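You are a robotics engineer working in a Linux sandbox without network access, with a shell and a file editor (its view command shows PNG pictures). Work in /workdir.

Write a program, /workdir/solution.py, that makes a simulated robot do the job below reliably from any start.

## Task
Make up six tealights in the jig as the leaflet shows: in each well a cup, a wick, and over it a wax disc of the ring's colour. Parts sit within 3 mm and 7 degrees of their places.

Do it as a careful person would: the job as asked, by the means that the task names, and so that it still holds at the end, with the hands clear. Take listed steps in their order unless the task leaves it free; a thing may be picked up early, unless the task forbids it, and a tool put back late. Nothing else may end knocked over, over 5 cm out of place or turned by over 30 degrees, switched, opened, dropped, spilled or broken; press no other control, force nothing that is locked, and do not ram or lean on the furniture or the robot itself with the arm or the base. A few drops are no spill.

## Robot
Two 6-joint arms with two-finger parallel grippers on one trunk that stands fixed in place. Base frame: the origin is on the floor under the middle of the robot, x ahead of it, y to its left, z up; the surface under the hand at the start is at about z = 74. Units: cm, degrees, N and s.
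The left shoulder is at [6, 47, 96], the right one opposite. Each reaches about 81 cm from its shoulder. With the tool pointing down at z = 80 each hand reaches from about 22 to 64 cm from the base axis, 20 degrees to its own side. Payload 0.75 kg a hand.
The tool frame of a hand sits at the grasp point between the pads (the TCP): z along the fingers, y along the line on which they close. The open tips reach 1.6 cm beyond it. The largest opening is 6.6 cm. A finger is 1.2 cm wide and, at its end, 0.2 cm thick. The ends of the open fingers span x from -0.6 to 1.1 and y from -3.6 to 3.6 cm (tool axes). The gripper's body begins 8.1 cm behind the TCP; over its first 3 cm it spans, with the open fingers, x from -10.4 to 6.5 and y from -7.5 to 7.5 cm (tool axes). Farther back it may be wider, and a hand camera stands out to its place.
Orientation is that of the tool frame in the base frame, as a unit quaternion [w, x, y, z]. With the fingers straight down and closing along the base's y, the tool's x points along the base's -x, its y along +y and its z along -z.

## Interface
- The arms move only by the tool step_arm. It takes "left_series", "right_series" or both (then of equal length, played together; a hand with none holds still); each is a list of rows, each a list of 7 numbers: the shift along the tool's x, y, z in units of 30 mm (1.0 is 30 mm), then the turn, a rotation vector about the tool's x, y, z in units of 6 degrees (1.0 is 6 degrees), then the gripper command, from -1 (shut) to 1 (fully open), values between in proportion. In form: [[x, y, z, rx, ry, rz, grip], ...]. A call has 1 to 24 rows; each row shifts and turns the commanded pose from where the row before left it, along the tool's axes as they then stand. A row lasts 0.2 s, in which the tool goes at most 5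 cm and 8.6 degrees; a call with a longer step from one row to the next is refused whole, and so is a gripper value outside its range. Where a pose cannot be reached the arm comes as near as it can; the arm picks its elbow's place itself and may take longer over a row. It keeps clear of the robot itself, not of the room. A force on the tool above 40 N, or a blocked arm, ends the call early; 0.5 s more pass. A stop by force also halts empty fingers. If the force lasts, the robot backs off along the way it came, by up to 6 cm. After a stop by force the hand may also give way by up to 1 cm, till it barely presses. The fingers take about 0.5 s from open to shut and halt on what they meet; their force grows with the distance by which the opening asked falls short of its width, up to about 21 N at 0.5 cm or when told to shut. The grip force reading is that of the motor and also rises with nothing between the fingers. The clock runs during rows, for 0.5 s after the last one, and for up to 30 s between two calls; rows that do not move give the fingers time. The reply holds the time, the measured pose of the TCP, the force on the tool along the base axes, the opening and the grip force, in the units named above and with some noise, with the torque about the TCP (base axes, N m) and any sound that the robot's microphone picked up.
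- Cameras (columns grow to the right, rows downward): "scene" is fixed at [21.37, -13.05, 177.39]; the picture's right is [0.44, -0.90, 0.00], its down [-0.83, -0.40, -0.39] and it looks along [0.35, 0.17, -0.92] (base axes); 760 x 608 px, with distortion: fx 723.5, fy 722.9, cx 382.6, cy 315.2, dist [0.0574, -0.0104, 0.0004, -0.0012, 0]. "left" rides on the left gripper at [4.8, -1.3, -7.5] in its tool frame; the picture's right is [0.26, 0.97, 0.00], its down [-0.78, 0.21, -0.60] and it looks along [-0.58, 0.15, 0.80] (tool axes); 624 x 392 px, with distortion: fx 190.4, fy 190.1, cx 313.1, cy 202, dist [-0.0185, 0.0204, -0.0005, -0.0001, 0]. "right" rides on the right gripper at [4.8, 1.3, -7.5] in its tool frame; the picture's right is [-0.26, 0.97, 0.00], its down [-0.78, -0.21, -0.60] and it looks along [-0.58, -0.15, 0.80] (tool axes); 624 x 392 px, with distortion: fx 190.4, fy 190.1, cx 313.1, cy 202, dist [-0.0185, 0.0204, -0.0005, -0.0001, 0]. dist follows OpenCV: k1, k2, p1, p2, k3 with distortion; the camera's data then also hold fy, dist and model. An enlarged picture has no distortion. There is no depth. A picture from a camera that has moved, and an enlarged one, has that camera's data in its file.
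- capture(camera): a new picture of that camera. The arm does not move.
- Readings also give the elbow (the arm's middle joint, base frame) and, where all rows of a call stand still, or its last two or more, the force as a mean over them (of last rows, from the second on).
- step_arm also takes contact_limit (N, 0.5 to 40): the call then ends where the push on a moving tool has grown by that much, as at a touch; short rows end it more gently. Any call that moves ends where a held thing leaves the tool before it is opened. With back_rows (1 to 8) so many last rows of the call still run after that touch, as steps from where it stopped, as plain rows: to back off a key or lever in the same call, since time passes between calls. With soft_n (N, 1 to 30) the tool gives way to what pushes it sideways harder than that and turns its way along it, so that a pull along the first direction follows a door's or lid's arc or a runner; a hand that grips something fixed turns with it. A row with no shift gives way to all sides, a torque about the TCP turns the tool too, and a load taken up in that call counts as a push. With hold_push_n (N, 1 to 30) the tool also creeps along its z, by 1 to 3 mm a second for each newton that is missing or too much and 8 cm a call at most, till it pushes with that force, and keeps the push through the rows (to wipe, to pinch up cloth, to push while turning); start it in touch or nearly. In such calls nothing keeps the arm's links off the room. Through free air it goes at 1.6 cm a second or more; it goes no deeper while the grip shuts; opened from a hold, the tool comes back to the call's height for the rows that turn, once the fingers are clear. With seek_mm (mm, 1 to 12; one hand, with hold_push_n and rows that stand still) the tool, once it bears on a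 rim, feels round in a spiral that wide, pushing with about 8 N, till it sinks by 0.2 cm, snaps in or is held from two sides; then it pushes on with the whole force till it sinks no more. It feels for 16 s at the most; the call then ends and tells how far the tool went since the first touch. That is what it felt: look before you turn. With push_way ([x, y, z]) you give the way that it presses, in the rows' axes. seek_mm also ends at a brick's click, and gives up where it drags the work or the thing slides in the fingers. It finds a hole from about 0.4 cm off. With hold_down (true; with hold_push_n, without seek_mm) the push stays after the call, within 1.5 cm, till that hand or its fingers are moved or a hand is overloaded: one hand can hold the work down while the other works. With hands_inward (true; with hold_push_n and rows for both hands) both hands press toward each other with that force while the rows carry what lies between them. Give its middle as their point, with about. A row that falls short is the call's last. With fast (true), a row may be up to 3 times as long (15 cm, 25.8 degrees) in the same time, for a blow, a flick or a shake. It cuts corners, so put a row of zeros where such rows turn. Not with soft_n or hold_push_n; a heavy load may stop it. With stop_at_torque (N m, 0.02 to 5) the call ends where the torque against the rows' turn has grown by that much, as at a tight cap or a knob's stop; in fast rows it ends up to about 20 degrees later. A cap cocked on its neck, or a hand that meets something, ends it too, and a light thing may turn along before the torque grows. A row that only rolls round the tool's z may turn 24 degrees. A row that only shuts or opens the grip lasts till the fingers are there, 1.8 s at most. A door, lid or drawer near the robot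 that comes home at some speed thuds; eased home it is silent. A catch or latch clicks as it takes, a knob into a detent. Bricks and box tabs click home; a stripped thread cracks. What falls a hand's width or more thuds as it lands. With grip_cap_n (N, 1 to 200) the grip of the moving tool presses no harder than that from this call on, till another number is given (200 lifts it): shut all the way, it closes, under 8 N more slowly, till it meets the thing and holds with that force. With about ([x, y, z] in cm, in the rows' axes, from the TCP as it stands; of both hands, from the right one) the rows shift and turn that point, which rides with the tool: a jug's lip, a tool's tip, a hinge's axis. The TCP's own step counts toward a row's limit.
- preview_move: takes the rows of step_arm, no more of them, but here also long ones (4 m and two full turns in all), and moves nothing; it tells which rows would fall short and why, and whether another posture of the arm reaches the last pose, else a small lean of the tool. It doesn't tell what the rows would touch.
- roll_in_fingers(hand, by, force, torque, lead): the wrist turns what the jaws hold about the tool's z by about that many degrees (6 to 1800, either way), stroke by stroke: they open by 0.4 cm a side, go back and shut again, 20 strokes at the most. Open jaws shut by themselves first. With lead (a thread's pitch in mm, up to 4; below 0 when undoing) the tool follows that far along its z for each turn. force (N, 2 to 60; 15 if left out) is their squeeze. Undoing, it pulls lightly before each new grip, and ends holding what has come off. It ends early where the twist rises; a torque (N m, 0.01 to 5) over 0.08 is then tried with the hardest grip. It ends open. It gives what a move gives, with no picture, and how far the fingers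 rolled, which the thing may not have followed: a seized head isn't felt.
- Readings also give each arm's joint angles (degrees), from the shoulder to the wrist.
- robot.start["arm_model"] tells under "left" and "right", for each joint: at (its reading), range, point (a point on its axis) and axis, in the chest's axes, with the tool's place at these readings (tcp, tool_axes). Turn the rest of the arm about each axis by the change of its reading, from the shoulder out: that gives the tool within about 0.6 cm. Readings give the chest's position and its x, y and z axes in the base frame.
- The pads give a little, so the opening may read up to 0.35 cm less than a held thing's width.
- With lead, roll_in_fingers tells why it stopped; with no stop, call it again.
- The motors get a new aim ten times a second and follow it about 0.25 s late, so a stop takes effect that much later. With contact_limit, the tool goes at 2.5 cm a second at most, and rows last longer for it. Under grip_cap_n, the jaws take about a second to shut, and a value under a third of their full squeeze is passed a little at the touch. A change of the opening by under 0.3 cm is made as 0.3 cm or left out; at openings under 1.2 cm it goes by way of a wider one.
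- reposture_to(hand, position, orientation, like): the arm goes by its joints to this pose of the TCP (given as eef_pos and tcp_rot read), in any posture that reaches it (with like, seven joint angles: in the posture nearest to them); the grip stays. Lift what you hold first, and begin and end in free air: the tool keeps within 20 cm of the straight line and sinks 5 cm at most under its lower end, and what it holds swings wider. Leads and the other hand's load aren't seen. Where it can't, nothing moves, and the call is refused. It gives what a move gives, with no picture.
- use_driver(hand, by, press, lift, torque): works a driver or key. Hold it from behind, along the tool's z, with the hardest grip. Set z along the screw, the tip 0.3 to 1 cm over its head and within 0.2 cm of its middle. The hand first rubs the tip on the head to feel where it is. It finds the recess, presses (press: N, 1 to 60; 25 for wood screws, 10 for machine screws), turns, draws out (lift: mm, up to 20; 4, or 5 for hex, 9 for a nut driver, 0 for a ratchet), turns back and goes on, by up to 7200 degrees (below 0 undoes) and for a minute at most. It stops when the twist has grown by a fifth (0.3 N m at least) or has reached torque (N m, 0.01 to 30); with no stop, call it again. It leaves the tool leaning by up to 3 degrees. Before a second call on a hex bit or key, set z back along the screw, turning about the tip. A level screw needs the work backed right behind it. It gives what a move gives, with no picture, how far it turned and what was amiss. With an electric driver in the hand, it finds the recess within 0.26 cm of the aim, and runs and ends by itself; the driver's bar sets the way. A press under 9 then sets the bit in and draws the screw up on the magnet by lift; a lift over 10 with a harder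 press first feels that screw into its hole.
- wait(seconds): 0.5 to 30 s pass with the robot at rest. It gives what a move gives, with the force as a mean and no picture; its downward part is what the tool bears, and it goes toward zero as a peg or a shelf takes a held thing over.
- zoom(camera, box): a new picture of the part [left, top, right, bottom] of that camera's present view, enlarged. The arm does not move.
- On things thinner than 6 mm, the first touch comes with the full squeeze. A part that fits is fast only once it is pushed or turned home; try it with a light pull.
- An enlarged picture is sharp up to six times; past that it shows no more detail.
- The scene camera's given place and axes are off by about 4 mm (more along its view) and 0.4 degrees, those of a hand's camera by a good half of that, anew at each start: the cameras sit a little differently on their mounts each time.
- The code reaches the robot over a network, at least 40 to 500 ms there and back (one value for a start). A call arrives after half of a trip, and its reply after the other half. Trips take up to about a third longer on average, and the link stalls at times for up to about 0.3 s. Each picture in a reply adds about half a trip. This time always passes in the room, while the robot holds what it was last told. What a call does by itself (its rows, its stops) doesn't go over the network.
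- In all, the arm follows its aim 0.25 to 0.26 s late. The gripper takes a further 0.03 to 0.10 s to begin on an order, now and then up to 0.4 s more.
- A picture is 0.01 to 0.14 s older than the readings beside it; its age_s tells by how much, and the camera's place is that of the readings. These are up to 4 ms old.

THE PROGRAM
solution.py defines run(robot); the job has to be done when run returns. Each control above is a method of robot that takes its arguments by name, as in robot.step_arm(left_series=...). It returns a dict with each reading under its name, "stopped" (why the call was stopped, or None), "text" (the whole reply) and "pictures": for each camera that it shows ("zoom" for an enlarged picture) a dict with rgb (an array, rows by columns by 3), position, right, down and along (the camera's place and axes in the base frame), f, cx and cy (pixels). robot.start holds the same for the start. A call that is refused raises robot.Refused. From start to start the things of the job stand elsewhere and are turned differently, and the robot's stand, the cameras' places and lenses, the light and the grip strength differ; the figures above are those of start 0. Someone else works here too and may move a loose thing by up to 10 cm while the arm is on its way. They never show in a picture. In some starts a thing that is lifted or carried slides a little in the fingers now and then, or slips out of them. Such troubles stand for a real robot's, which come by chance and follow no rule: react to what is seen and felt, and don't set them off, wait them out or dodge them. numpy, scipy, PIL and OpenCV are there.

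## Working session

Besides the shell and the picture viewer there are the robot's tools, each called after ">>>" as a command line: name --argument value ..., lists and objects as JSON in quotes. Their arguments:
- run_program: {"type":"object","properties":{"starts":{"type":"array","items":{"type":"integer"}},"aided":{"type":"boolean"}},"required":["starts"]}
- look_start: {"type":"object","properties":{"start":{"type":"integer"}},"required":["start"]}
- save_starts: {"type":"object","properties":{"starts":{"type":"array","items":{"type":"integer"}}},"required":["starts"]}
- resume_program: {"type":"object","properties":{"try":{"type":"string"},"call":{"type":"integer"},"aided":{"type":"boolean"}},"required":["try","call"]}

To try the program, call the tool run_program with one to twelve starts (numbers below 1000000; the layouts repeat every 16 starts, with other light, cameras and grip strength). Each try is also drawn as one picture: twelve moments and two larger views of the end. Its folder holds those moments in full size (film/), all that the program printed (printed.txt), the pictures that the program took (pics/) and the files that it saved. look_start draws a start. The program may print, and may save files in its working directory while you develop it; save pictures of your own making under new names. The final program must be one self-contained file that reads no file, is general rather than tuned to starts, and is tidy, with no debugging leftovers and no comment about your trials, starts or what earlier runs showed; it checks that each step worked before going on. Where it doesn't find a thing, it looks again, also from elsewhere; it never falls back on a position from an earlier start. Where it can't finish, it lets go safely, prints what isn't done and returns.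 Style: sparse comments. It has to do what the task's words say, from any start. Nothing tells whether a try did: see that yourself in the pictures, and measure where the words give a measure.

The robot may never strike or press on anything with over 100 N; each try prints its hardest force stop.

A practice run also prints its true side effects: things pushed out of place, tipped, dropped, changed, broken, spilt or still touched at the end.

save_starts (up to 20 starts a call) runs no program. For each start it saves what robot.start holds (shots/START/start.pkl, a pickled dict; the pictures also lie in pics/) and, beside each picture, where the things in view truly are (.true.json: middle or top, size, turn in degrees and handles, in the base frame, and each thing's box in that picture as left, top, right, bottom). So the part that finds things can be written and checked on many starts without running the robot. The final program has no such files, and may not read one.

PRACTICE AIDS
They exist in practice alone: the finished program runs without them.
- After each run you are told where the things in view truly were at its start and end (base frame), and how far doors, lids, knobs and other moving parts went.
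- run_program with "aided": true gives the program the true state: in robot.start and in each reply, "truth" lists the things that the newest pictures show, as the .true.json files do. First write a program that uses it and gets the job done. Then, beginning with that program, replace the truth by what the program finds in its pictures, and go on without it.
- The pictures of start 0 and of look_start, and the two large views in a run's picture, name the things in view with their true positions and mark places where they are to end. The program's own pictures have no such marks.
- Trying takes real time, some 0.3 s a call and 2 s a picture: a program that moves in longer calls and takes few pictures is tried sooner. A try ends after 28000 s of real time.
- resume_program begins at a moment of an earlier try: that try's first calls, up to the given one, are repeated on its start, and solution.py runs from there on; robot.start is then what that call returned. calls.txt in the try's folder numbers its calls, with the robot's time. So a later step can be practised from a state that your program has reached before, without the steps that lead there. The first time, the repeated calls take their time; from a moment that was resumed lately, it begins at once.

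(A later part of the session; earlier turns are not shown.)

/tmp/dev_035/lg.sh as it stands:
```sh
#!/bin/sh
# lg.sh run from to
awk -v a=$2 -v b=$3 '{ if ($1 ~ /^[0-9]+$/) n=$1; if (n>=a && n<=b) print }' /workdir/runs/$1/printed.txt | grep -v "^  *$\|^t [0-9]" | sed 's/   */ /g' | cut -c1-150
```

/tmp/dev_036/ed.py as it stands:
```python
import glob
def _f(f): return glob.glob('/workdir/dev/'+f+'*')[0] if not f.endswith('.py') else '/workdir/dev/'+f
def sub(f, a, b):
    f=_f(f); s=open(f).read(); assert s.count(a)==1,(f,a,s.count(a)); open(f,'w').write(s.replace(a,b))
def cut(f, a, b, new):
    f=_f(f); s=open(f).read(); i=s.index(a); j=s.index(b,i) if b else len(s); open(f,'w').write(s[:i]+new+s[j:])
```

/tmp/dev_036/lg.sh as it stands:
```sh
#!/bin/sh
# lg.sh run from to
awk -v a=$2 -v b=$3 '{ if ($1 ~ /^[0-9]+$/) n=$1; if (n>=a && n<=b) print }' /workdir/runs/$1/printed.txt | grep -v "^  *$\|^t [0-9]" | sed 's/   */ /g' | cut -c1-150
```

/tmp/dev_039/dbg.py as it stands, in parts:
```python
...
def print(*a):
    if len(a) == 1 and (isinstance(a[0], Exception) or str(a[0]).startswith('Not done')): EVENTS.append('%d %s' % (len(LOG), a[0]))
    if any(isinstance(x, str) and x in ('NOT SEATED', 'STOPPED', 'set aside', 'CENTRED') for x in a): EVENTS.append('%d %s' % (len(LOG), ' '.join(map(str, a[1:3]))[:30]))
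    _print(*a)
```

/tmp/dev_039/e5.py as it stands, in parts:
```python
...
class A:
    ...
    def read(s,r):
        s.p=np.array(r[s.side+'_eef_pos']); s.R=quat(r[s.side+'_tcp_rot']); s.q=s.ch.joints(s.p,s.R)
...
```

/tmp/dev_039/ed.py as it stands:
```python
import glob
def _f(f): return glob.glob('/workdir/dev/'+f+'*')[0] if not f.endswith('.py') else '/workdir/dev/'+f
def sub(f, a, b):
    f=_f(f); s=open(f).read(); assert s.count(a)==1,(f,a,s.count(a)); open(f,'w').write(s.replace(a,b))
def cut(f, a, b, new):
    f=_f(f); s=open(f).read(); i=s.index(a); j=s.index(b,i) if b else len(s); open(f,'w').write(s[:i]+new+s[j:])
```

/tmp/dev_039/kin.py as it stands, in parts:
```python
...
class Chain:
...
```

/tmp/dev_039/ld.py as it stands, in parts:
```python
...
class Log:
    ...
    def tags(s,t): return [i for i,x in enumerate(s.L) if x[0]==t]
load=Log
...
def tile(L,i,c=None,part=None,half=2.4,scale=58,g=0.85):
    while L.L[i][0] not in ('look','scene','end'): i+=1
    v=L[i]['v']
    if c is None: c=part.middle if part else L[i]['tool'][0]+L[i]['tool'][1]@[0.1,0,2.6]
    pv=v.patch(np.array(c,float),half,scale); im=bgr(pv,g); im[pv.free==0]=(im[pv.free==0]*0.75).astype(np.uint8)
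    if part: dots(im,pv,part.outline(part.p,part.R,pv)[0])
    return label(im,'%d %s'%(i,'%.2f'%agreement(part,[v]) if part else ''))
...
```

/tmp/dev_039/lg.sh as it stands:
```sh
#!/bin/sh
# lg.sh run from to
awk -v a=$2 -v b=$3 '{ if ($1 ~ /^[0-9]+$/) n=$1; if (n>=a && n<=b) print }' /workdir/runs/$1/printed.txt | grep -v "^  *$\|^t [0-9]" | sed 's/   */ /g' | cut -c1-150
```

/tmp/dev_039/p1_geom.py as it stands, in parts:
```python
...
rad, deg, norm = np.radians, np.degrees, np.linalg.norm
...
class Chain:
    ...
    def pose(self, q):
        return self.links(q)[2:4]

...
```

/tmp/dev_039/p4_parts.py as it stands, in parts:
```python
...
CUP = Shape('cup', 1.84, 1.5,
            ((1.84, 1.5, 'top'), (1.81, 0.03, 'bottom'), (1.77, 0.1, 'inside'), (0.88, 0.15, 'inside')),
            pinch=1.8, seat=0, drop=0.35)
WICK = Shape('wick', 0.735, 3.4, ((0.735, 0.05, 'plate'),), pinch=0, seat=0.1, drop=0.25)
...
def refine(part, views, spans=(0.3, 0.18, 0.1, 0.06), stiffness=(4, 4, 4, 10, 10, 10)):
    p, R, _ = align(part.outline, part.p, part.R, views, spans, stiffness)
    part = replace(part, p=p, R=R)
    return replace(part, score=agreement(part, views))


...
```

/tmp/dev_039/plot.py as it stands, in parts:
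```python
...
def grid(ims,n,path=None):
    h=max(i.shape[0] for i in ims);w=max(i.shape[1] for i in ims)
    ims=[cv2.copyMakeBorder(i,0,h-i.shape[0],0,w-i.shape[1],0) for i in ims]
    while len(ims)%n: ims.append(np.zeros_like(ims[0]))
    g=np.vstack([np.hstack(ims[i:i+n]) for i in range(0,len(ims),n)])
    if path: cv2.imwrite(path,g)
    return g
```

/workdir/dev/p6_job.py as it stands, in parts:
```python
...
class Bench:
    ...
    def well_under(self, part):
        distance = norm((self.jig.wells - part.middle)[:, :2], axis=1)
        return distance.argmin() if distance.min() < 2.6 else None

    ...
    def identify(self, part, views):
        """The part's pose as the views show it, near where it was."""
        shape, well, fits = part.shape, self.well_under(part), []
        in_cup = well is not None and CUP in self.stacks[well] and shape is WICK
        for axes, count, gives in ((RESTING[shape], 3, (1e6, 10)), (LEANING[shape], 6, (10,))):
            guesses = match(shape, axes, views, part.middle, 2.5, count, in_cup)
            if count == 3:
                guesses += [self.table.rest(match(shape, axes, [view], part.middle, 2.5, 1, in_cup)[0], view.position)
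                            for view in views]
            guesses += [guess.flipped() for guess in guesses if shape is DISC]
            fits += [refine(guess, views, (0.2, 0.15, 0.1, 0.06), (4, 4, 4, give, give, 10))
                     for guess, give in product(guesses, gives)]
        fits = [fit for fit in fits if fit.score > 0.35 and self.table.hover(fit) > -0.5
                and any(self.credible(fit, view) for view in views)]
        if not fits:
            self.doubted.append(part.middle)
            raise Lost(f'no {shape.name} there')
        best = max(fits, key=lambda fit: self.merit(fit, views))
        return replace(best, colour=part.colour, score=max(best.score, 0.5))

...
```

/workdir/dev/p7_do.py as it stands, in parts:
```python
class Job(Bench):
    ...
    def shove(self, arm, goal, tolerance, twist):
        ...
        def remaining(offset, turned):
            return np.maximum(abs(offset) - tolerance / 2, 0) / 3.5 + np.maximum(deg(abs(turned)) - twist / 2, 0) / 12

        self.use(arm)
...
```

View /tmp/a.png

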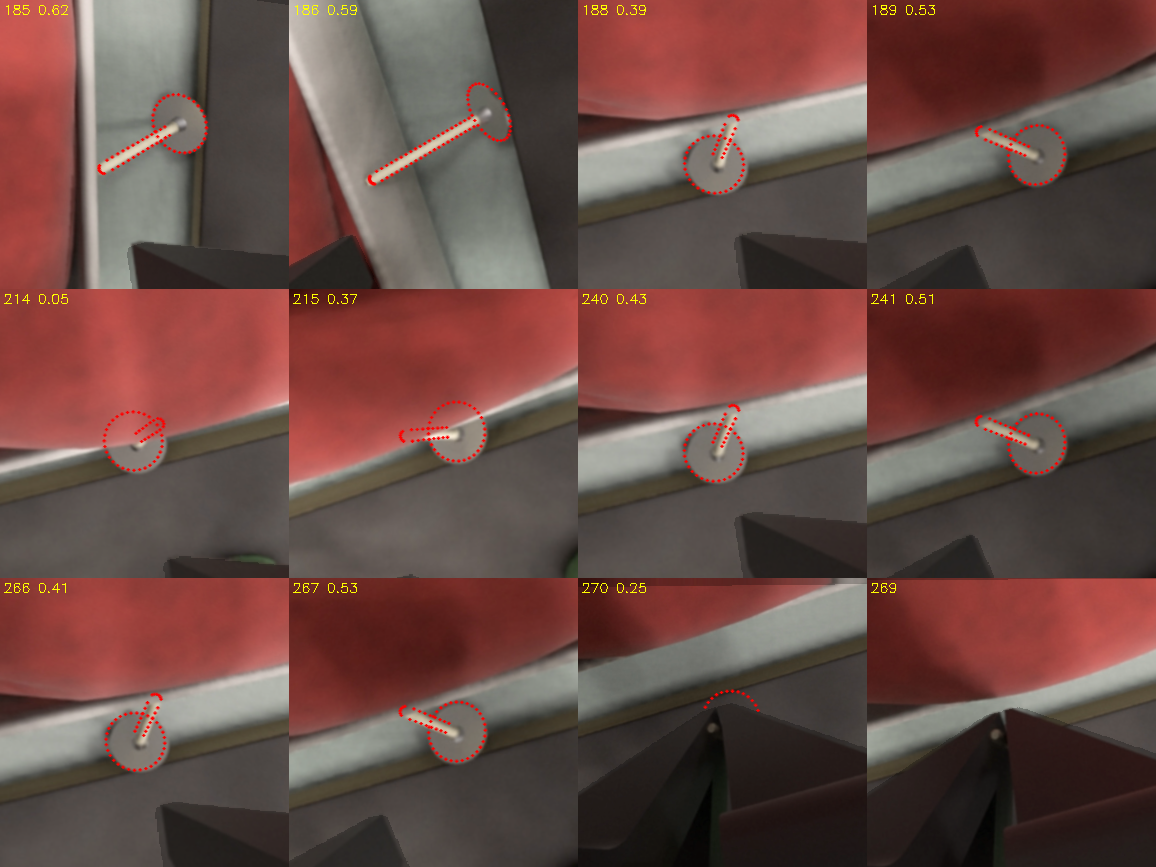

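```bash
cd /workdir && python3 - <<'E'
exec(open('dev/ed.py').read())
sub('p7_do',"""            return np.maximum(abs(offset) - tolerance / 2, 0) / 3.5 + np.maximum(deg(abs(turned)) - twist / 2, 0) / 12
""","""            far = np.maximum(abs(offset) - tolerance / 2, 0)
            return far / 3.5 + np.maximum(deg(abs(turned)) - twist / 2 - 1.5 * far, 0) / 12
""")
sub('p6_job',"""        shape, well, fits = part.shape, self.well_under(part), []
        in_cup = well is not None and CUP in self.stacks[well] and shape is WICK
""","""        shape, well, spans = part.shape, self.well_under(part), (0.2, 0.15, 0.1, 0.06)
        in_cup = well is not None and CUP in self.stacks[well] and shape is WICK
        fits = [refine(replace(part, in_cup=in_cup), views, spans)]
""")
sub('p6_job',"""refine(guess, views, (0.2, 0.15, 0.1, 0.06), (4, 4, 4, give, give, 10))
                     for guess, give in product(guesses, gives)]""","""refine(guess, views, spans, (4, 4, 4, give, give, 10)) for guess, give in product(guesses, gives)]""")
E
cat > /tmp/u13.py <<'E'
exec(open('/workdir/dev/ld.py').read())
import pickle
for r,n in (('040_start41',99),('040_start41',380),('039_start26',306)):
    L=load(r); S=L[L.tags('sends')[0]]['s']
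    st=pickle.load(open('/workdir/shots/%d/start.pkl'%(int(r.split('start')[1])%16),'rb'))
    ch={s:Chain(st['arm_model'][s],np.round(st['chest position'],1)) for s in ('left','right')}
    print(r,n)
    for s in [s for s in S if s[0]==n][:24]:
        _,side,cnt,aim,cmd,q,lag,f=s
        pa,Ra=ch[side].pose(aim); pq,Rq=ch[side].pose(q)
        print(' ',cnt,'is',pq,'miss',(10*(pq-pa)).round(1),'q',deg(q).round(1),'aim-q',deg(aim-q).round(2),f)
E
python3 /tmp/u13.py; sh dev/lg.sh 040_start41 370 383
```

```text
040_start41 99
  12 is [32.18 -0.07 78.87] miss [ 1.3 -1.2  1.7] q [-62.4  33.3 -61.3   4.8  56.9  -8.3] aim-q [-0.08 -0.03 -0.29  0.05 -0.04  0.26] [0.4, -2.7, 4.1]
  2 is [31.97  0.02 78.78] miss [-0.7 -0.4  0.6] q [-62.5  33.3 -61.5   4.7  57.1  -8. ] aim-q [ 0.05 -0.03 -0.07  0.13 -0.14 -0.31] [4.2, -7.0, -0.5]
  2 is [31.98  0.07 78.65] miss [-0.8  0.2 -0.4] q [-62.5  33.2 -61.6   4.8  57.   -8.2] aim-q [ 0.1  -0.    0.09 -0.13 -0.01  0.18] [-5.9, 10.0, 1.8]
  2 is [32.19 -0.02 78.81] miss [ 1.4 -0.7  1.2] q [-62.4  33.2 -61.2   4.8  57.2  -7.9] aim-q [-0.11  0.07 -0.4   0.07 -0.23 -0.23] [-1.1, 1.5, -0.4]
  2 is [32.13 -0.01 78.82] miss [ 0.8 -0.6  1.1] q [-62.4  33.2 -61.2   4.6  57.2  -8. ] aim-q [-0.1  -0.06 -0.13  0.18 -0.01  0.06] [-1.6, 2.8, -1.5]
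  2 is [32.04  0.16 78.4 ] miss [-0.2  1.  -2.9] q [-62.4  32.7 -61.1   4.6  57.6  -7.9] aim-q [-0.02  0.44 -0.27 -0.05 -0.37 -0.05] [-3.3, 5.8, 2.3]
  2 is [32.13 -0.13 78.84] miss [ 0.5 -1.7  1.4] q [-62.5  32.6 -60.    4.7  58.5  -8. ] aim-q [ 0.04  0.07 -0.43 -0.04 -0.17  0.03] [-3.6, 7.7, 0.2]
  2 is [32.12 -0.09 78.85] miss [ 0.4 -1.2  1.4] q [-62.4  32.6 -59.9   4.5  58.7  -7.8] aim-q [-0.03  0.03 -0.38  0.17 -0.25 -0.15] [0.4, -0.1, 0.9]
  2 is [32.19  0.05 78.68] miss [ 1.   0.2 -0.1] q [-62.3  32.5 -60.    4.6  58.7  -7.7] aim-q [-0.06  0.05 -0.06 -0.14  0.01 -0.17] [1.2, -1.1, 3.3]
  2 is [32.15 -0.14 78.91] miss [ 0.5 -1.4  2.3] q [-62.5  32.5 -59.5   4.7  59.1  -7.7] aim-q [ 0.05 -0.   -0.48 -0.06 -0.4   0.05] [-3.5, 8.0, -0.7]
  2 is [31.99  0.23 78.44] miss [-1.1  2.2 -2.7] q [-62.4  32.3 -60.2   4.7  58.9  -7.7] aim-q [-0.02  0.02  0.52  0.03  0.19 -0.02] [-2.5, 5.2, 2.8]
  1 is [32.03  0.16 78.57] miss [ 0.4 -0.7  1.3] q [-62.4  32.2 -59.7   4.7  59.5  -7.7] aim-q [ 0.01  0.13 -0.54 -0.01 -0.57 -0.02] [-3.4, 8.9, 0.0]
  6 is [31.99  0.08 80.91] miss [-0.6 -0.8 -1.6] q [-62.5  34.2 -58.6   4.4  62.7  -7.3] aim-q [ 0.02  0.34 -0.34  0.24 -0.18 -0.25] [-0.4, -0.2, -6.3]
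  16 is [33.5  19.04 81.16] miss [ 0.  -2.7  1.7] q [ -46.9   58.5 -103.     4.4   40.2   -2.1] aim-q [ 0.33 -0.11 -0.22 -0.18  0.01  0.38] [0.1, -0.7, 2.9]
  14 is [33.42 19.28 76.71] miss [ 0.1  0.  -0.7] q [ -46.7   52.2 -104.     5.    33.5   -2.5] aim-q [ 0.15  0.16 -0.09 -0.6  -0.05  0.71] [0.5, -0.4, 4.0]
  2 is [33.42 19.3  76.37] miss [ 0.   0.2 -0.2] q [ -46.7   51.5 -103.7    5.1   33.5   -2.8] aim-q [ 0.02  0.04 -0.02 -0.15 -0.06  0.26] [-5.3, 5.4, 2.9]
  2 is [33.39 19.17 76.4 ] miss [-0.3 -1.3  0.3] q [ -46.7   51.5 -103.5    4.5   33.6   -2.1] aim-q [-0.03  0.02 -0.16  0.68 -0.08 -0.69] [-6.1, 4.6, 3.1]
  10 is [33.5  19.16 80.81] miss [ 0.  -1.7 -1.8] q [ -46.6   58.  -103.     3.9   40.1   -1.3] aim-q [ 0.07  0.42 -0.26  0.28  0.16 -0.31] [-0.8, 0.1, -6.7]
  5 is [31.59 15.73 80.76] miss [-0.4  0.1 -2.2] q [-52.4  56.1 -99.9   5.1  41.5  -7.8] aim-q [-0.03  0.26  0.11  0.16  0.34 -0.37] [-5.0, 7.1, 1.4]
040_start41 380
  9 is [37.3   4.79 82.06] miss [-0.6 -0.6 -0.1] q [ 58.3  24.1 -37.1   1.7  67.2   2.7] aim-q [ 0.07  0.08 -0.18 -0.28 -0.42  0.37] [2.0, 2.2, 3.1]
  2 is [37.33  4.76 81.85] miss [-0.3 -0.9 -2.2] q [ 58.3  24.1 -37.5   1.6  66.7   2.7] aim-q [ 0.02  0.02  0.38 -0.01  0.25  0.02] [4.5, 7.2, -1.8]
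  2 is [37.15  4.86 81.86] miss [-2.1  0.1 -2.1] q [ 58.6  24.1 -37.5   1.5  66.8   3.1] aim-q [-0.23  0.02  0.35  0.16  0.18 -0.4 ] [-3.3, -5.9, -3.7]
  2 is [37.33  4.81 82.1 ] miss [-0.3 -0.5  0.3] q [ 58.4  24.1 -37.    1.5  67.3   3.1] aim-q [ 0.01 -0.01 -0.06 -0.01 -0.25  0.01] [0.8, 1.3, -2.6]
  2 is [37.27  4.72 81.77] miss [-0.9 -1.3 -3. ] q [ 58.4  24.1 -37.6   1.5  66.8   3. ] aim-q [ 0.02 -0.04  0.63 -0.07  0.35  0.05] [3.0, 4.0, 1.6]
  2 is [37.38  4.86 82.27] miss [0.3 0.  2.1] q [ 58.4  24.2 -36.8   1.5  67.4   3. ] aim-q [ 0.01 -0.07 -0.27  0.03 -0.36 -0.01] [5.0, 8.7, -0.3]
  2 is [37.33  4.78 82.03] miss [-0.4 -0.7 -0.4] q [ 58.4  24.1 -37.1   1.4  67.3   3.1] aim-q [-0.05 -0.1   0.26  0.16  0.04 -0.09] [1.6, 3.8, 2.8]
  2 is [37.32  4.77 82.25] miss [-0.4 -0.9  2.1] q [ 58.4  24.2 -36.8   1.4  67.7   3.1] aim-q [ 0.02 -0.1  -0.25 -0.01 -0.68  0.03] [-5.8, -10.0, -2.8]
  2 is [37.35  4.82 81.8 ] miss [-0.1 -0.4 -2.6] q [ 58.4  23.7 -36.9   1.5  67.2   3. ] aim-q [ 0.05  0.23  0.04 -0.12  0.12  0.08] [-3.1, -5.6, 3.6]
  2 is [37.36  4.86 81.95] miss [-0.1 -0.  -1.2] q [ 58.4  23.6 -36.3   1.6  67.7   3.2] aim-q [ 0.    0.12 -0.   -0.04  0.05 -0.15] [-3.2, -6.4, -3.1]
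  5 is [37.27  4.77 81.14] miss [-1.  -1.  -0.8] q [ 58.4  23.3 -37.3   1.7  66.5   3.1] aim-q [-0.01 -0.27  0.68 -0.08  0.3   0.05] [0.9, 1.3, 2.7]
  6 is [37.52  4.76 80.02] miss [ 1.1 -1.6 -0. ] q [ 58.2  22.3 -37.6   1.7  65.    2.8] aim-q [ 0.18 -0.48  0.99 -0.03  0.75  0.23] [-6.6, -11.9, 2.0]
  2 is [37.38  4.79 79.8 ] miss [-0.2 -1.1 -2.3] q [ 58.3  22.2 -37.8   1.7  64.8   2.9] aim-q [ 0.06  0.13  0.16 -0.05  0.03 -0.09] [8.8, 12.8, -2.2]
  2 is [37.33  4.83 79.85] miss [-0.7 -0.8 -1.7] q [ 58.3  22.2 -37.7   1.7  64.9   3. ] aim-q [-0.02 -0.02  0.36  0.01  0.18 -0.07] [-3.9, -7.4, -2.7]
  2 is [37.45  5.06 80.37] miss [0.6 1.3 3.9] q [ 58.3  22.3 -37.    1.9  65.2   2.9] aim-q [ 0.02 -0.11 -0.52 -0.13 -0.38  0.1 ] [-4.8, -6.2, 0.1]
  2 is [37.42  4.7  79.67] miss [ 0.1 -2.  -3.6] q [ 58.1  21.8 -37.2   1.9  65.4   2.6] aim-q [ 0.12  0.31  0.05 -0.05 -0.17  0.25] [-5.8, -9.5, 1.9]
  2 is [37.36  4.73 79.9 ] miss [-0.5 -1.9 -1.2] q [ 58.2  21.8 -36.8   1.9  66.    2.8] aim-q [ 0.04 -0.05  0.28  0.07 -0.2  -0.12] [0.5, 1.9, -1.4]
  2 is [37.43  4.91 80.08] miss [ 0.2 -0.1  0.7] q [ 58.3  21.9 -36.7   1.8  65.7   2.7] aim-q [ 0.01 -0.08  0.03  0.03 -0.02  0.1 ] [-1.6, -2.4, -1.1]
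  5 is [37.36  4.89 79.34] miss [-0.5 -0.3 -1.8] q [ 58.3  21.3 -37.    1.8  65.    2.7] aim-q [-0.03  0.14  0.06  0.04  0.04 -0.03] [-2.2, -3.1, 2.9]
  2 is [37.52  5.13 80.1 ] miss [1.3 1.9 5.8] q [ 58.3  21.4 -35.6   1.9  66.1   2.7] aim-q [ 0.04 -0.05 -1.02 -0.08 -0.8   0.03] [-9.3, -12.2, -0.5]
  2 is [37.41  4.96 79.31] miss [ 0.1  0.2 -2.2] q [ 58.3  20.4 -35.1   1.9  66.5   2.7] aim-q [ 0.    0.53 -0.65 -0.02 -0.4   0.01] [-8.4, -12.6, 4.6]
  2 is [37.56  5.21 79.96] miss [1.5 2.4 4.5] q [ 58.3  20.4 -34.    1.9  67.3   2.7] aim-q [ 0.   -0.03 -0.77 -0.01 -0.26 -0.02] [-8.2, -13.2, -0.9]
  1 is [37.62  5.29 80.27] miss [0.6 0.8 3.1] q [ 58.3  20.5 -33.5   1.9  67.7   2.7] aim-q [ 0.02 -0.08 -0.43 -0.04 -0.35  0.02] [-2.3, -3.5, -0.7]
  6 is [37.74  5.25 82.86] miss [ 1.2 -0.2  0.9] q [ 58.2  21.9 -31.2   1.7  71.6   2.8] aim-q [ 0.05  0.36 -0.91  0.18 -0.76 -0.1 ] [-0.4, 0.4, -5.8]
039_start26 306
  9 is [40.23  3.69 81.65] miss [-1.  -0.4 -0.5] q [ 55.6  20.9 -31.6   1.3  70.4  -2.3] aim-q [ 0.02 -0.08  0.26 -0.25  0.01  0.19] [-1.6, -1.9, 3.1]
  2 is [40.44  3.86 82.07] miss [1.1 1.3 3.7] q [ 55.5  20.9 -30.7   1.3  70.7  -2.6] aim-q [ 0.02  0.04 -0.76 -0.02 -0.44  0.23] [-7.1, -11.3, -1.8]
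  2 is [40.33  3.64 81.63] miss [-0.2 -0.8 -0.8] q [ 55.4  20.6 -30.9   1.3  71.   -2.6] aim-q [ 0.03  0.14 -0.14 -0.01 -0.31  0.04] [1.2, 3.2, 2.4]
  2 is [40.39  3.81 81.7 ] miss [ 0.5  0.7 -0. ] q [ 55.5  20.3 -30.2   1.3  71.1  -2.5] aim-q [-0.    0.28 -0.53  0.01 -0.21 -0.05] [-6.5, -10.7, -1.2]
  2 is [40.43  3.86 82.04] miss [0.9 1.1 3.5] q [ 55.5  20.3 -29.6   1.2  71.6  -2.4] aim-q [-0.05 -0.04 -0.57  0.17 -0.33 -0.1 ] [7.8, 9.3, 0.9]
  2 is [40.2   3.54 81.5 ] miss [-1.4 -2.1 -2.1] q [ 55.6  20.3 -30.5   1.1  71.7  -2.5] aim-q [-0.01 -0.17  0.68  0.05 -0.01  0.08] [3.2, 4.6, 2.9]
  2 is [40.26  3.66 81.47] miss [-0.8 -0.9 -2.3] q [ 55.6  20.3 -30.6   1.2  71.2  -2.5] aim-q [-0.    0.    0.41 -0.06  0.19  0.02] [2.2, 4.6, -0.2]
  2 is [40.26  3.66 81.47] miss [-0.8 -0.9 -2.3] q [ 55.6  20.3 -30.6   1.2  71.2  -2.5] aim-q [-0.01  0.    0.43  0.    0.2   0.  ] [-2.9, -3.8, -1.7]
  2 is [40.4   3.81 82.08] miss [0.6 0.6 3.8] q [ 55.5  20.3 -29.5   1.3  72.   -2.6] aim-q [ 0.05 -0.02 -0.69 -0.11 -0.62  0.07] [-8.7, -11.0, -2.0]
  2 is [40.19  3.52 81.36] miss [-1.6 -2.2 -3.6] q [ 55.5  19.9 -30.    1.3  72.1  -2.6] aim-q [-0.01  0.07  0.5  -0.   -0.12  0.  ] [-12.0, -17.2, -0.1]
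  2 is [40.1   3.52 81.05] miss [-2.5 -2.3 -6.7] q [ 55.5  20.  -30.8   1.5  71.3  -2.7] aim-q [-0.   -0.1   1.46 -0.22  0.81  0.07] [10.8, 15.3, -1.3]
  2 is [40.23  3.59 81.25] miss [-1.2 -1.5 -4.5] q [ 55.4  20.1 -30.6   1.7  71.2  -2.9] aim-q [ 0.06 -0.09  1.04 -0.24  0.68  0.19] [0.2, 1.1, -2.9]
  2 is [40.28  3.64 81.33] miss [-0.8 -1.  -3.8] q [ 55.4  20.  -30.4   1.7  71.3  -2.9] aim-q [-0.03  0.07  0.56  0.06  0.39 -0.02] [-1.2, -1.6, -2.9]
  2 is [40.42  3.84 82.04] miss [0.7 0.9 3.3] q [ 55.4  20.1 -29.1   1.7  72.2  -2.9] aim-q [ 0.02 -0.05 -0.52 -0.05 -0.36 -0.  ] [-6.5, -9.3, -3.2]
  2 is [40.41  3.8  81.83] miss [0.5 0.5 1.2] q [ 55.4  19.9 -29.2   1.7  72.1  -2.8] aim-q [-0.   -0.08 -0.05  0.05  0.06 -0.01] [1.6, 1.9, 3.6]
  2 is [40.52  3.99 82.67] miss [1.5 2.5 9.3] q [ 55.4  19.9 -27.5   1.7  73.5  -2.8] aim-q [-0.02  0.02 -1.8   0.01 -1.35 -0.  ] [-5.0, -8.0, 0.5]
  2 is [40.17  3.5  80.96] miss [-2.  -2.7 -7.5] q [ 55.4  18.  -26.9   1.7  74.6  -2.8] aim-q [ 0.01  1.09 -0.83 -0.04 -1.18  0.  ] [-11.5, -17.7, 1.1]
  1 is [40.3   3.66 81.53] miss [1.3 1.6 5.7] q [ 55.4  17.8 -25.4   1.6  75.7  -2.8] aim-q [-0.02  0.22 -1.53  0.12 -1.1  -0.08] [-8.0, -11.6, -1.2]
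  7 is [40.26  3.77 83.98] miss [-0.3  1.  -0.5] q [ 55.4  18.6 -22.2   1.8  79.7  -2.8] aim-q [ 0.01  0.32 -0.53 -0.25 -0.21  0.11] [2.7, 3.4, -5.1]
  14 is [ 32.48 -17.48  81.33] miss [0.8 2.3 0.7] q [  47.9   59.8 -105.3    0.6   35.2    0.2] aim-q [-0.14  0.17 -0.49 -0.01 -0.25 -0.08] [1.2, 1.2, 3.0]
  14 is [ 32.58 -17.61  76.65] miss [ 1.2  1.3 -2.6] q [  47.8   52.8 -105.9    0.4   27.9    0.6] aim-q [ 0.01  0.69 -0.6  -0.01 -0.15 -0.35] [1.8, 1.6, 4.2]
  2 is [ 32.51 -17.72  76.4 ] miss [ 0.4  0.2 -1.2] q [  47.7   52.4 -105.9    0.6   28.     0.4] aim-q [ 0.08  0.29 -0.25 -0.2  -0.15  0.25] [-2.5, -2.9, 4.4]
  2 is [ 32.81 -17.3   76.7 ] miss [1.8 2.9 2.2] q [  47.8   52.4 -105.     0.7   28.5    0.3] aim-q [-0.06  0.   -0.66 -0.11 -0.48  0.03] [-4.4, -5.4, 0.2]
  2 is [ 32.65 -17.48  76.6 ] miss [1.2 1.3 1. ] q [  47.7   52.4 -105.3    0.8   28.6    0.2] aim-q [ 0.02 -0.01 -0.27 -0.08 -0.09  0.1 ] [2.1, 2.8, 0.2]
 370 1529 grasp right tilt 7 beta 8 [ 0.2 -0. 2.18] q [ 16. 50. -98. 2. 32. -0.] room [0.38]
 370 1540 settle [ 0.4 -0.1 0.6] (0.1, 0.06, 6) [-3.9, -1.9, -0.9]
 372 1548 held [0.31 0. 2.21] beta 8 d [ 0.1 0. -0.02] 1.3 deg s0.83 w 3.38
 377 1560 held [0.32 0.01 2.23] beta 8 d [0. 0. 0.01] 0.3 deg s0.74 w 3.38
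 379 1560 jig d [-0.01 0.05 0.02] -0.05 deg q0.71
 379 1560 SEATED 4 <wick [37.69 4.93 75.69] t1@-170 s0.53> off [ 0.01 -0.03 -0. ]
 380 1573 settle [-0.1 -0.1 -1.2] (0.05, 0.12, 16) [-3.2, -6.4, -3.1]
 380 1574 settle [-1. -1.1 -0.8] (0.3, 0.5, 3) [0.9, 1.3, 2.7]
 380 1583 settle [ 0.2 -0.1 0.6] (0.05, 0.12, 12) [-1.6, -2.4, -1.1]
the right hand is held up
 380 1601 settle [ 2.2 1.4 -0.3] (0.3, 0.08, 4) [-3.6, -2.9, -3.1]
 382 1609 ident <rdisc [ 33.01 -20.26 74.01] t0@128 s0.90> hover 0.01
 383 1609 set aside
```

```bash
cd /workdir && cat > /tmp/u14.py <<'E'
exec(open('/workdir/dev/ld.py').read())
ims=[]
for r,n in (('040_start53',85),('040_start32',65),('040_start51',174),('040_start40',167),('040_start36',212),('040_start43',241),('040_start38',92)):
    L=load(r); i=[k for k in L.tags('ident') if k<n][-1]; part=L[i]['part']
    sv=L.tags('survey'); a=[k for k in sv if k<n][-1]; b=[k for k in sv if k>=n][0]
    A,B=L[a]['loose'],L[b]['loose']
    print(r,n,'ident',i,part,'new in next survey:',[p for p in B if all(norm(p.p-q.p)>1.5 for q in A)])
    if r!='040_start38':
        h=[k for k in L.tags('held') if k<=n][-1]
        print('    held',L[h]['part'],'w',L[h-1]['width'])
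        ims+=[tile(L,i-1,part=part,half=3,scale=36),tile(L,h-2,half=3,scale=36),tile(L,h-1,part=L[h]['part'],half=3,scale=36)]
grid(ims,6,'/tmp/a.png')
E
python3 /tmp/u14.py
```

```text
040_start53 85 ident 81 <cup [61.67 31.91 74.93] t0@165 s0.65> new in next survey: [<cup [52.05 32.8  74.97] t2@-124 s0.71>]
    held <cup [61.6  31.92 78.84] t1@9 s-0.01> w 0.0
040_start32 65 ident 61 <cup [49.34 42.7  74.98] t0@120 s0.50> new in next survey: [<cup [43.89 38.4  74.97] t2@-125 s0.73>]
    held <cup [49.2  42.69 78.73] t0@3 s0.02> w 0.0
040_start51 174 ident 170 <wick [64.75 35.45 74.92] t101@88 s0.56> new in next survey: []
    held <wick [64.72 35.59 80.01] t101@88 s0.04> w 0.0
040_start40 167 ident 163 <wick [65.01 33.23 74.81] t0@154 s0.79> new in next survey: [<wick [67.64 31.4  74.91] t0@-103 s0.67>]
    held <wick [65.61 33.2  78.43] t1@171 s0.18> w 0.0
040_start36 212 ident 208 <wick [ 67.78 -17.69  74.63] t101@3 s0.57> new in next survey: [<wick [ 32.28 -16.15  74.75] t101@152 s0.53>]
    held <wick [ 67.39 -17.79  79.66] t108@3 s0.25> w 0.9
040_start43 241 ident 237 <wick [31.68 20.08 74.88] t101@-114 s0.60> new in next survey: [<wick [31.79 20.2  74.74] t101@-113 s0.50>]
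    held <wick [31.4  19.49 80.01] t95@-114 s0.15> w 0.0
040_start38 92 ident 79 <cup [48.01 26.33 74.94] t0@-160 s0.71> new in next survey: [<cup [31.95 15.13 74.08] t2@54 s0.58>]
```

View /tmp/a.png

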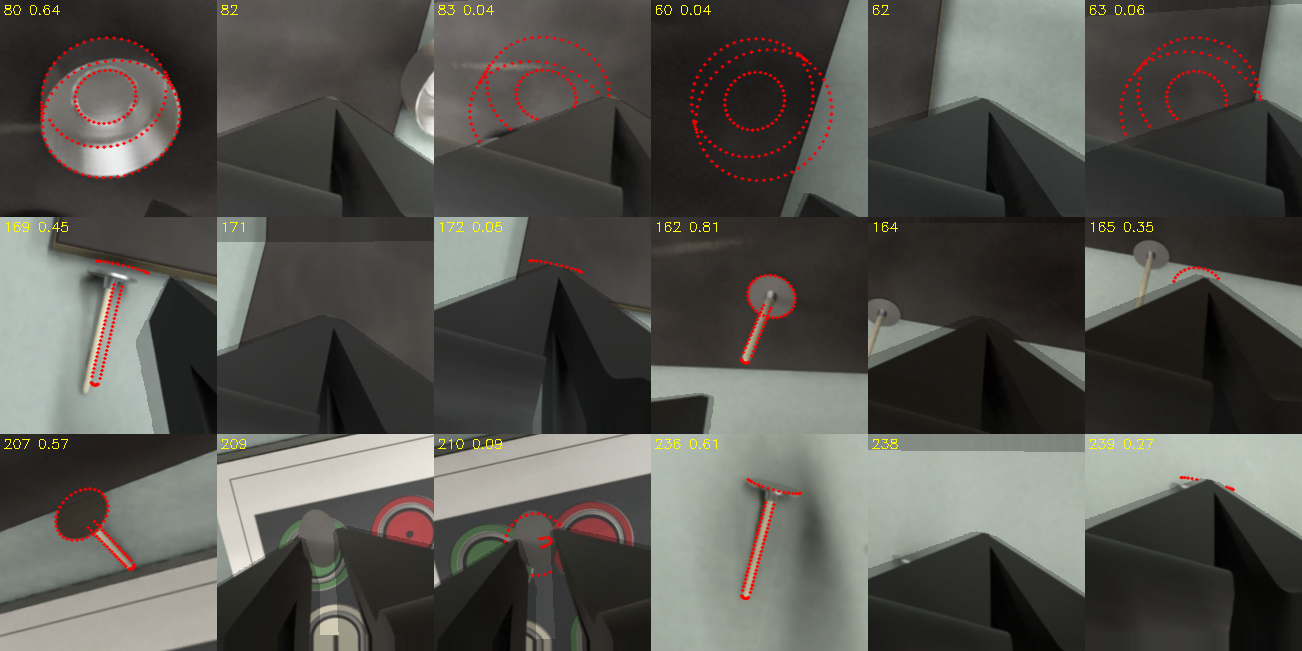

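```bash
cd /workdir && sh dev/lg.sh 040_start38 76 135; cat > /tmp/u15.py <<'E'
exec(open('/workdir/dev/ld.py').read())
L=load('040_start38')
ims=[tile(L,i,half=4,scale=30) for i in range(80,92) if L.L[i][0]=='look']
grid(ims,5,'/tmp/a.png')
E
python3 /tmp/u15.py
```

```text
 76 448 cal right 9 [ 65. 53. -86. -16. 38. 18.] rms mm 0.14 deg 0.04
 77 452 cal right 10 [ 68. 32. -45. -16. 81. 13.] rms mm 0.14 deg 0.04
 79 465 ident <cup [48.01 26.33 74.94] t0@-160 s0.71> hover 0.04
 80 465 grasp left tilt 0 beta 0 [ 0.08 -1.8 2.3 ] q [-23. 41. -80. -3. 50. -3.] room [0.58]
 80 477 settle [-0.2 -0.8 0.1] (0.1, 0.06, 6) [-5.2, 1.7, -0.9]
 82 485 held [ 0.36 -1.76 2.44] beta 1 d [0.31 0.04 0.13] 1.5 deg s0.73 w 0.09
 85 493 held [ 0.4 -1.76 2.53] beta 2 d [0.04 0.01 0.09] 1.5 deg s0.64 w 0.09
 87 493 jig d [-0.01 -0.01 -0.04] -0.10 deg q0.55
 87 505 settle [ 0.2 0. -0.2] (0.06, 0.15, 10) [2.7, -5.7, -0.6]
 87 509 settle [0.3 0.4 0.8] (0.12, 0.1, 3) [-7.3, 12.3, 5.3]
 89 517 SEATED 1 <cup [28.94 5.89 75.58] t1@124 s0.73> off [0.04 0.02 0.07]
no cup there
 112 532 survey [33.3 -0.03 76.2 ] -26.69 [4, 6, 6] [5, 6, 6]
 115 585 ident <cup [31.94 15.2 73.97] t0@-30 s0.66> hover -0.03
 116 585 grasp left tilt 0 beta 0 [ 0.08 -1.8 2.3 ] q [-47. 48. -95. -3. 41. 8.] room [0.58]
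 116 595 settle [ 0.8 -0.2 -0.1] (0.1, 0.06, 6) [2.2, -3.8, -1.2]
 118 604 held [ 0.3 -1.81 2.35] beta 1 d [ 0.18 -0.01 0.06] 0.6 deg s0.60 w 0.14
 121 610 held [ 0.34 -1.78 2.33] beta 2 d [ 0.05 0.03 -0.02] 3.3 deg s0.66 w 0.14
 123 610 jig d [ 0.02 -0.01 0.02] -0.02 deg q0.64
 123 624 settle [-0.2 -0.1 -0.1] (0.06, 0.15, 10) [3.4, -7.3, -0.4]
 123 630 settle [ 0.4 -0.2 1.1] (0.12, 0.1, 3) [-0.8, 1.8, 8.3]
 125 639 SEATED 0 <cup [25.92 0.03 75.65] t1@-97 s0.73> off [-0.02 0.05 0.08]
 128 646 ident <cup [47.32 16.74 74.92] t0@137 s0.71> hover 0.02
 129 646 grasp left tilt 0 beta 0 [0.08 1.8 2.3 ] q [-37. 34. -66. -3. 57. 2.] room [0.58]
 129 654 settle [-0.3 0.5 0.4] (0.1, 0.06, 6) [-0.7, 2.2, 3.3]
 131 662 held [0.29 1.81 2.41] beta 3 d [0.27 0.01 0.07] 2.3 deg s0.66 w 0.12
 134 669 held [0.31 1.83 2.36] beta 2 d [ 0.02 0.01 -0.05] 0.1 deg s0.65 w 0.12
```

View /tmp/a.png

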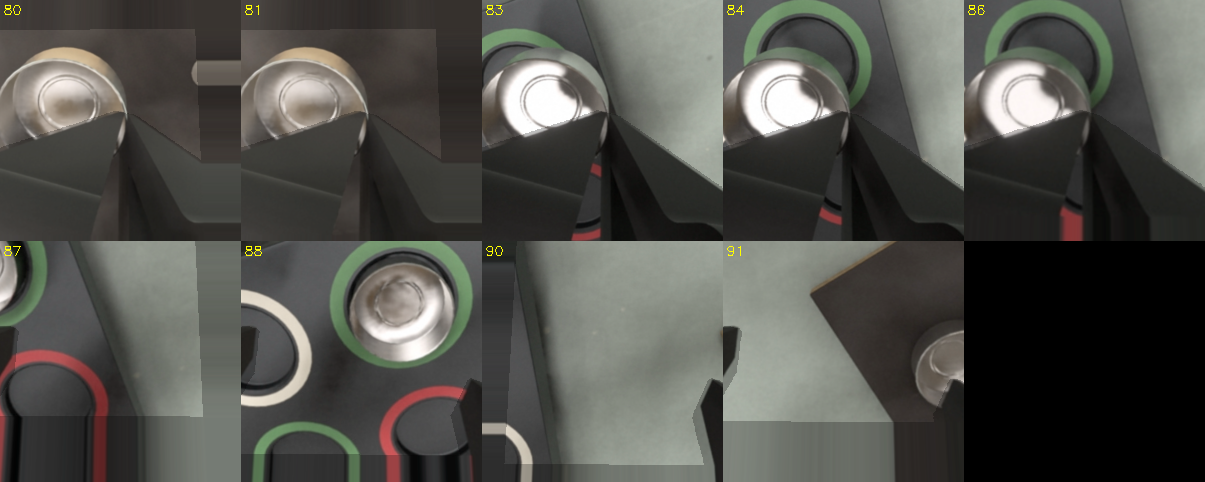

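```bash
cd /workdir && awk 'length>120 {print FILENAME": "FNR}' dev/p?_*.py; cat build.sh; wc -l dev/p?_*.py
```

```text
#!/bin/sh
cd /workdir; cat dev/p[0-9]_*.py > solution.py
if [ -n "$1" ]; then cat dev/dbg.py dev/$1.py >> solution.py; fi
python3 -m py_compile solution.py
  127 dev/p1_geom.py
  223 dev/p2_arm.py
  217 dev/p3_see.py
  248 dev/p4_parts.py
  327 dev/p5_plan.py
  278 dev/p6_job.py
  355 dev/p7_do.py
 1775 total
```

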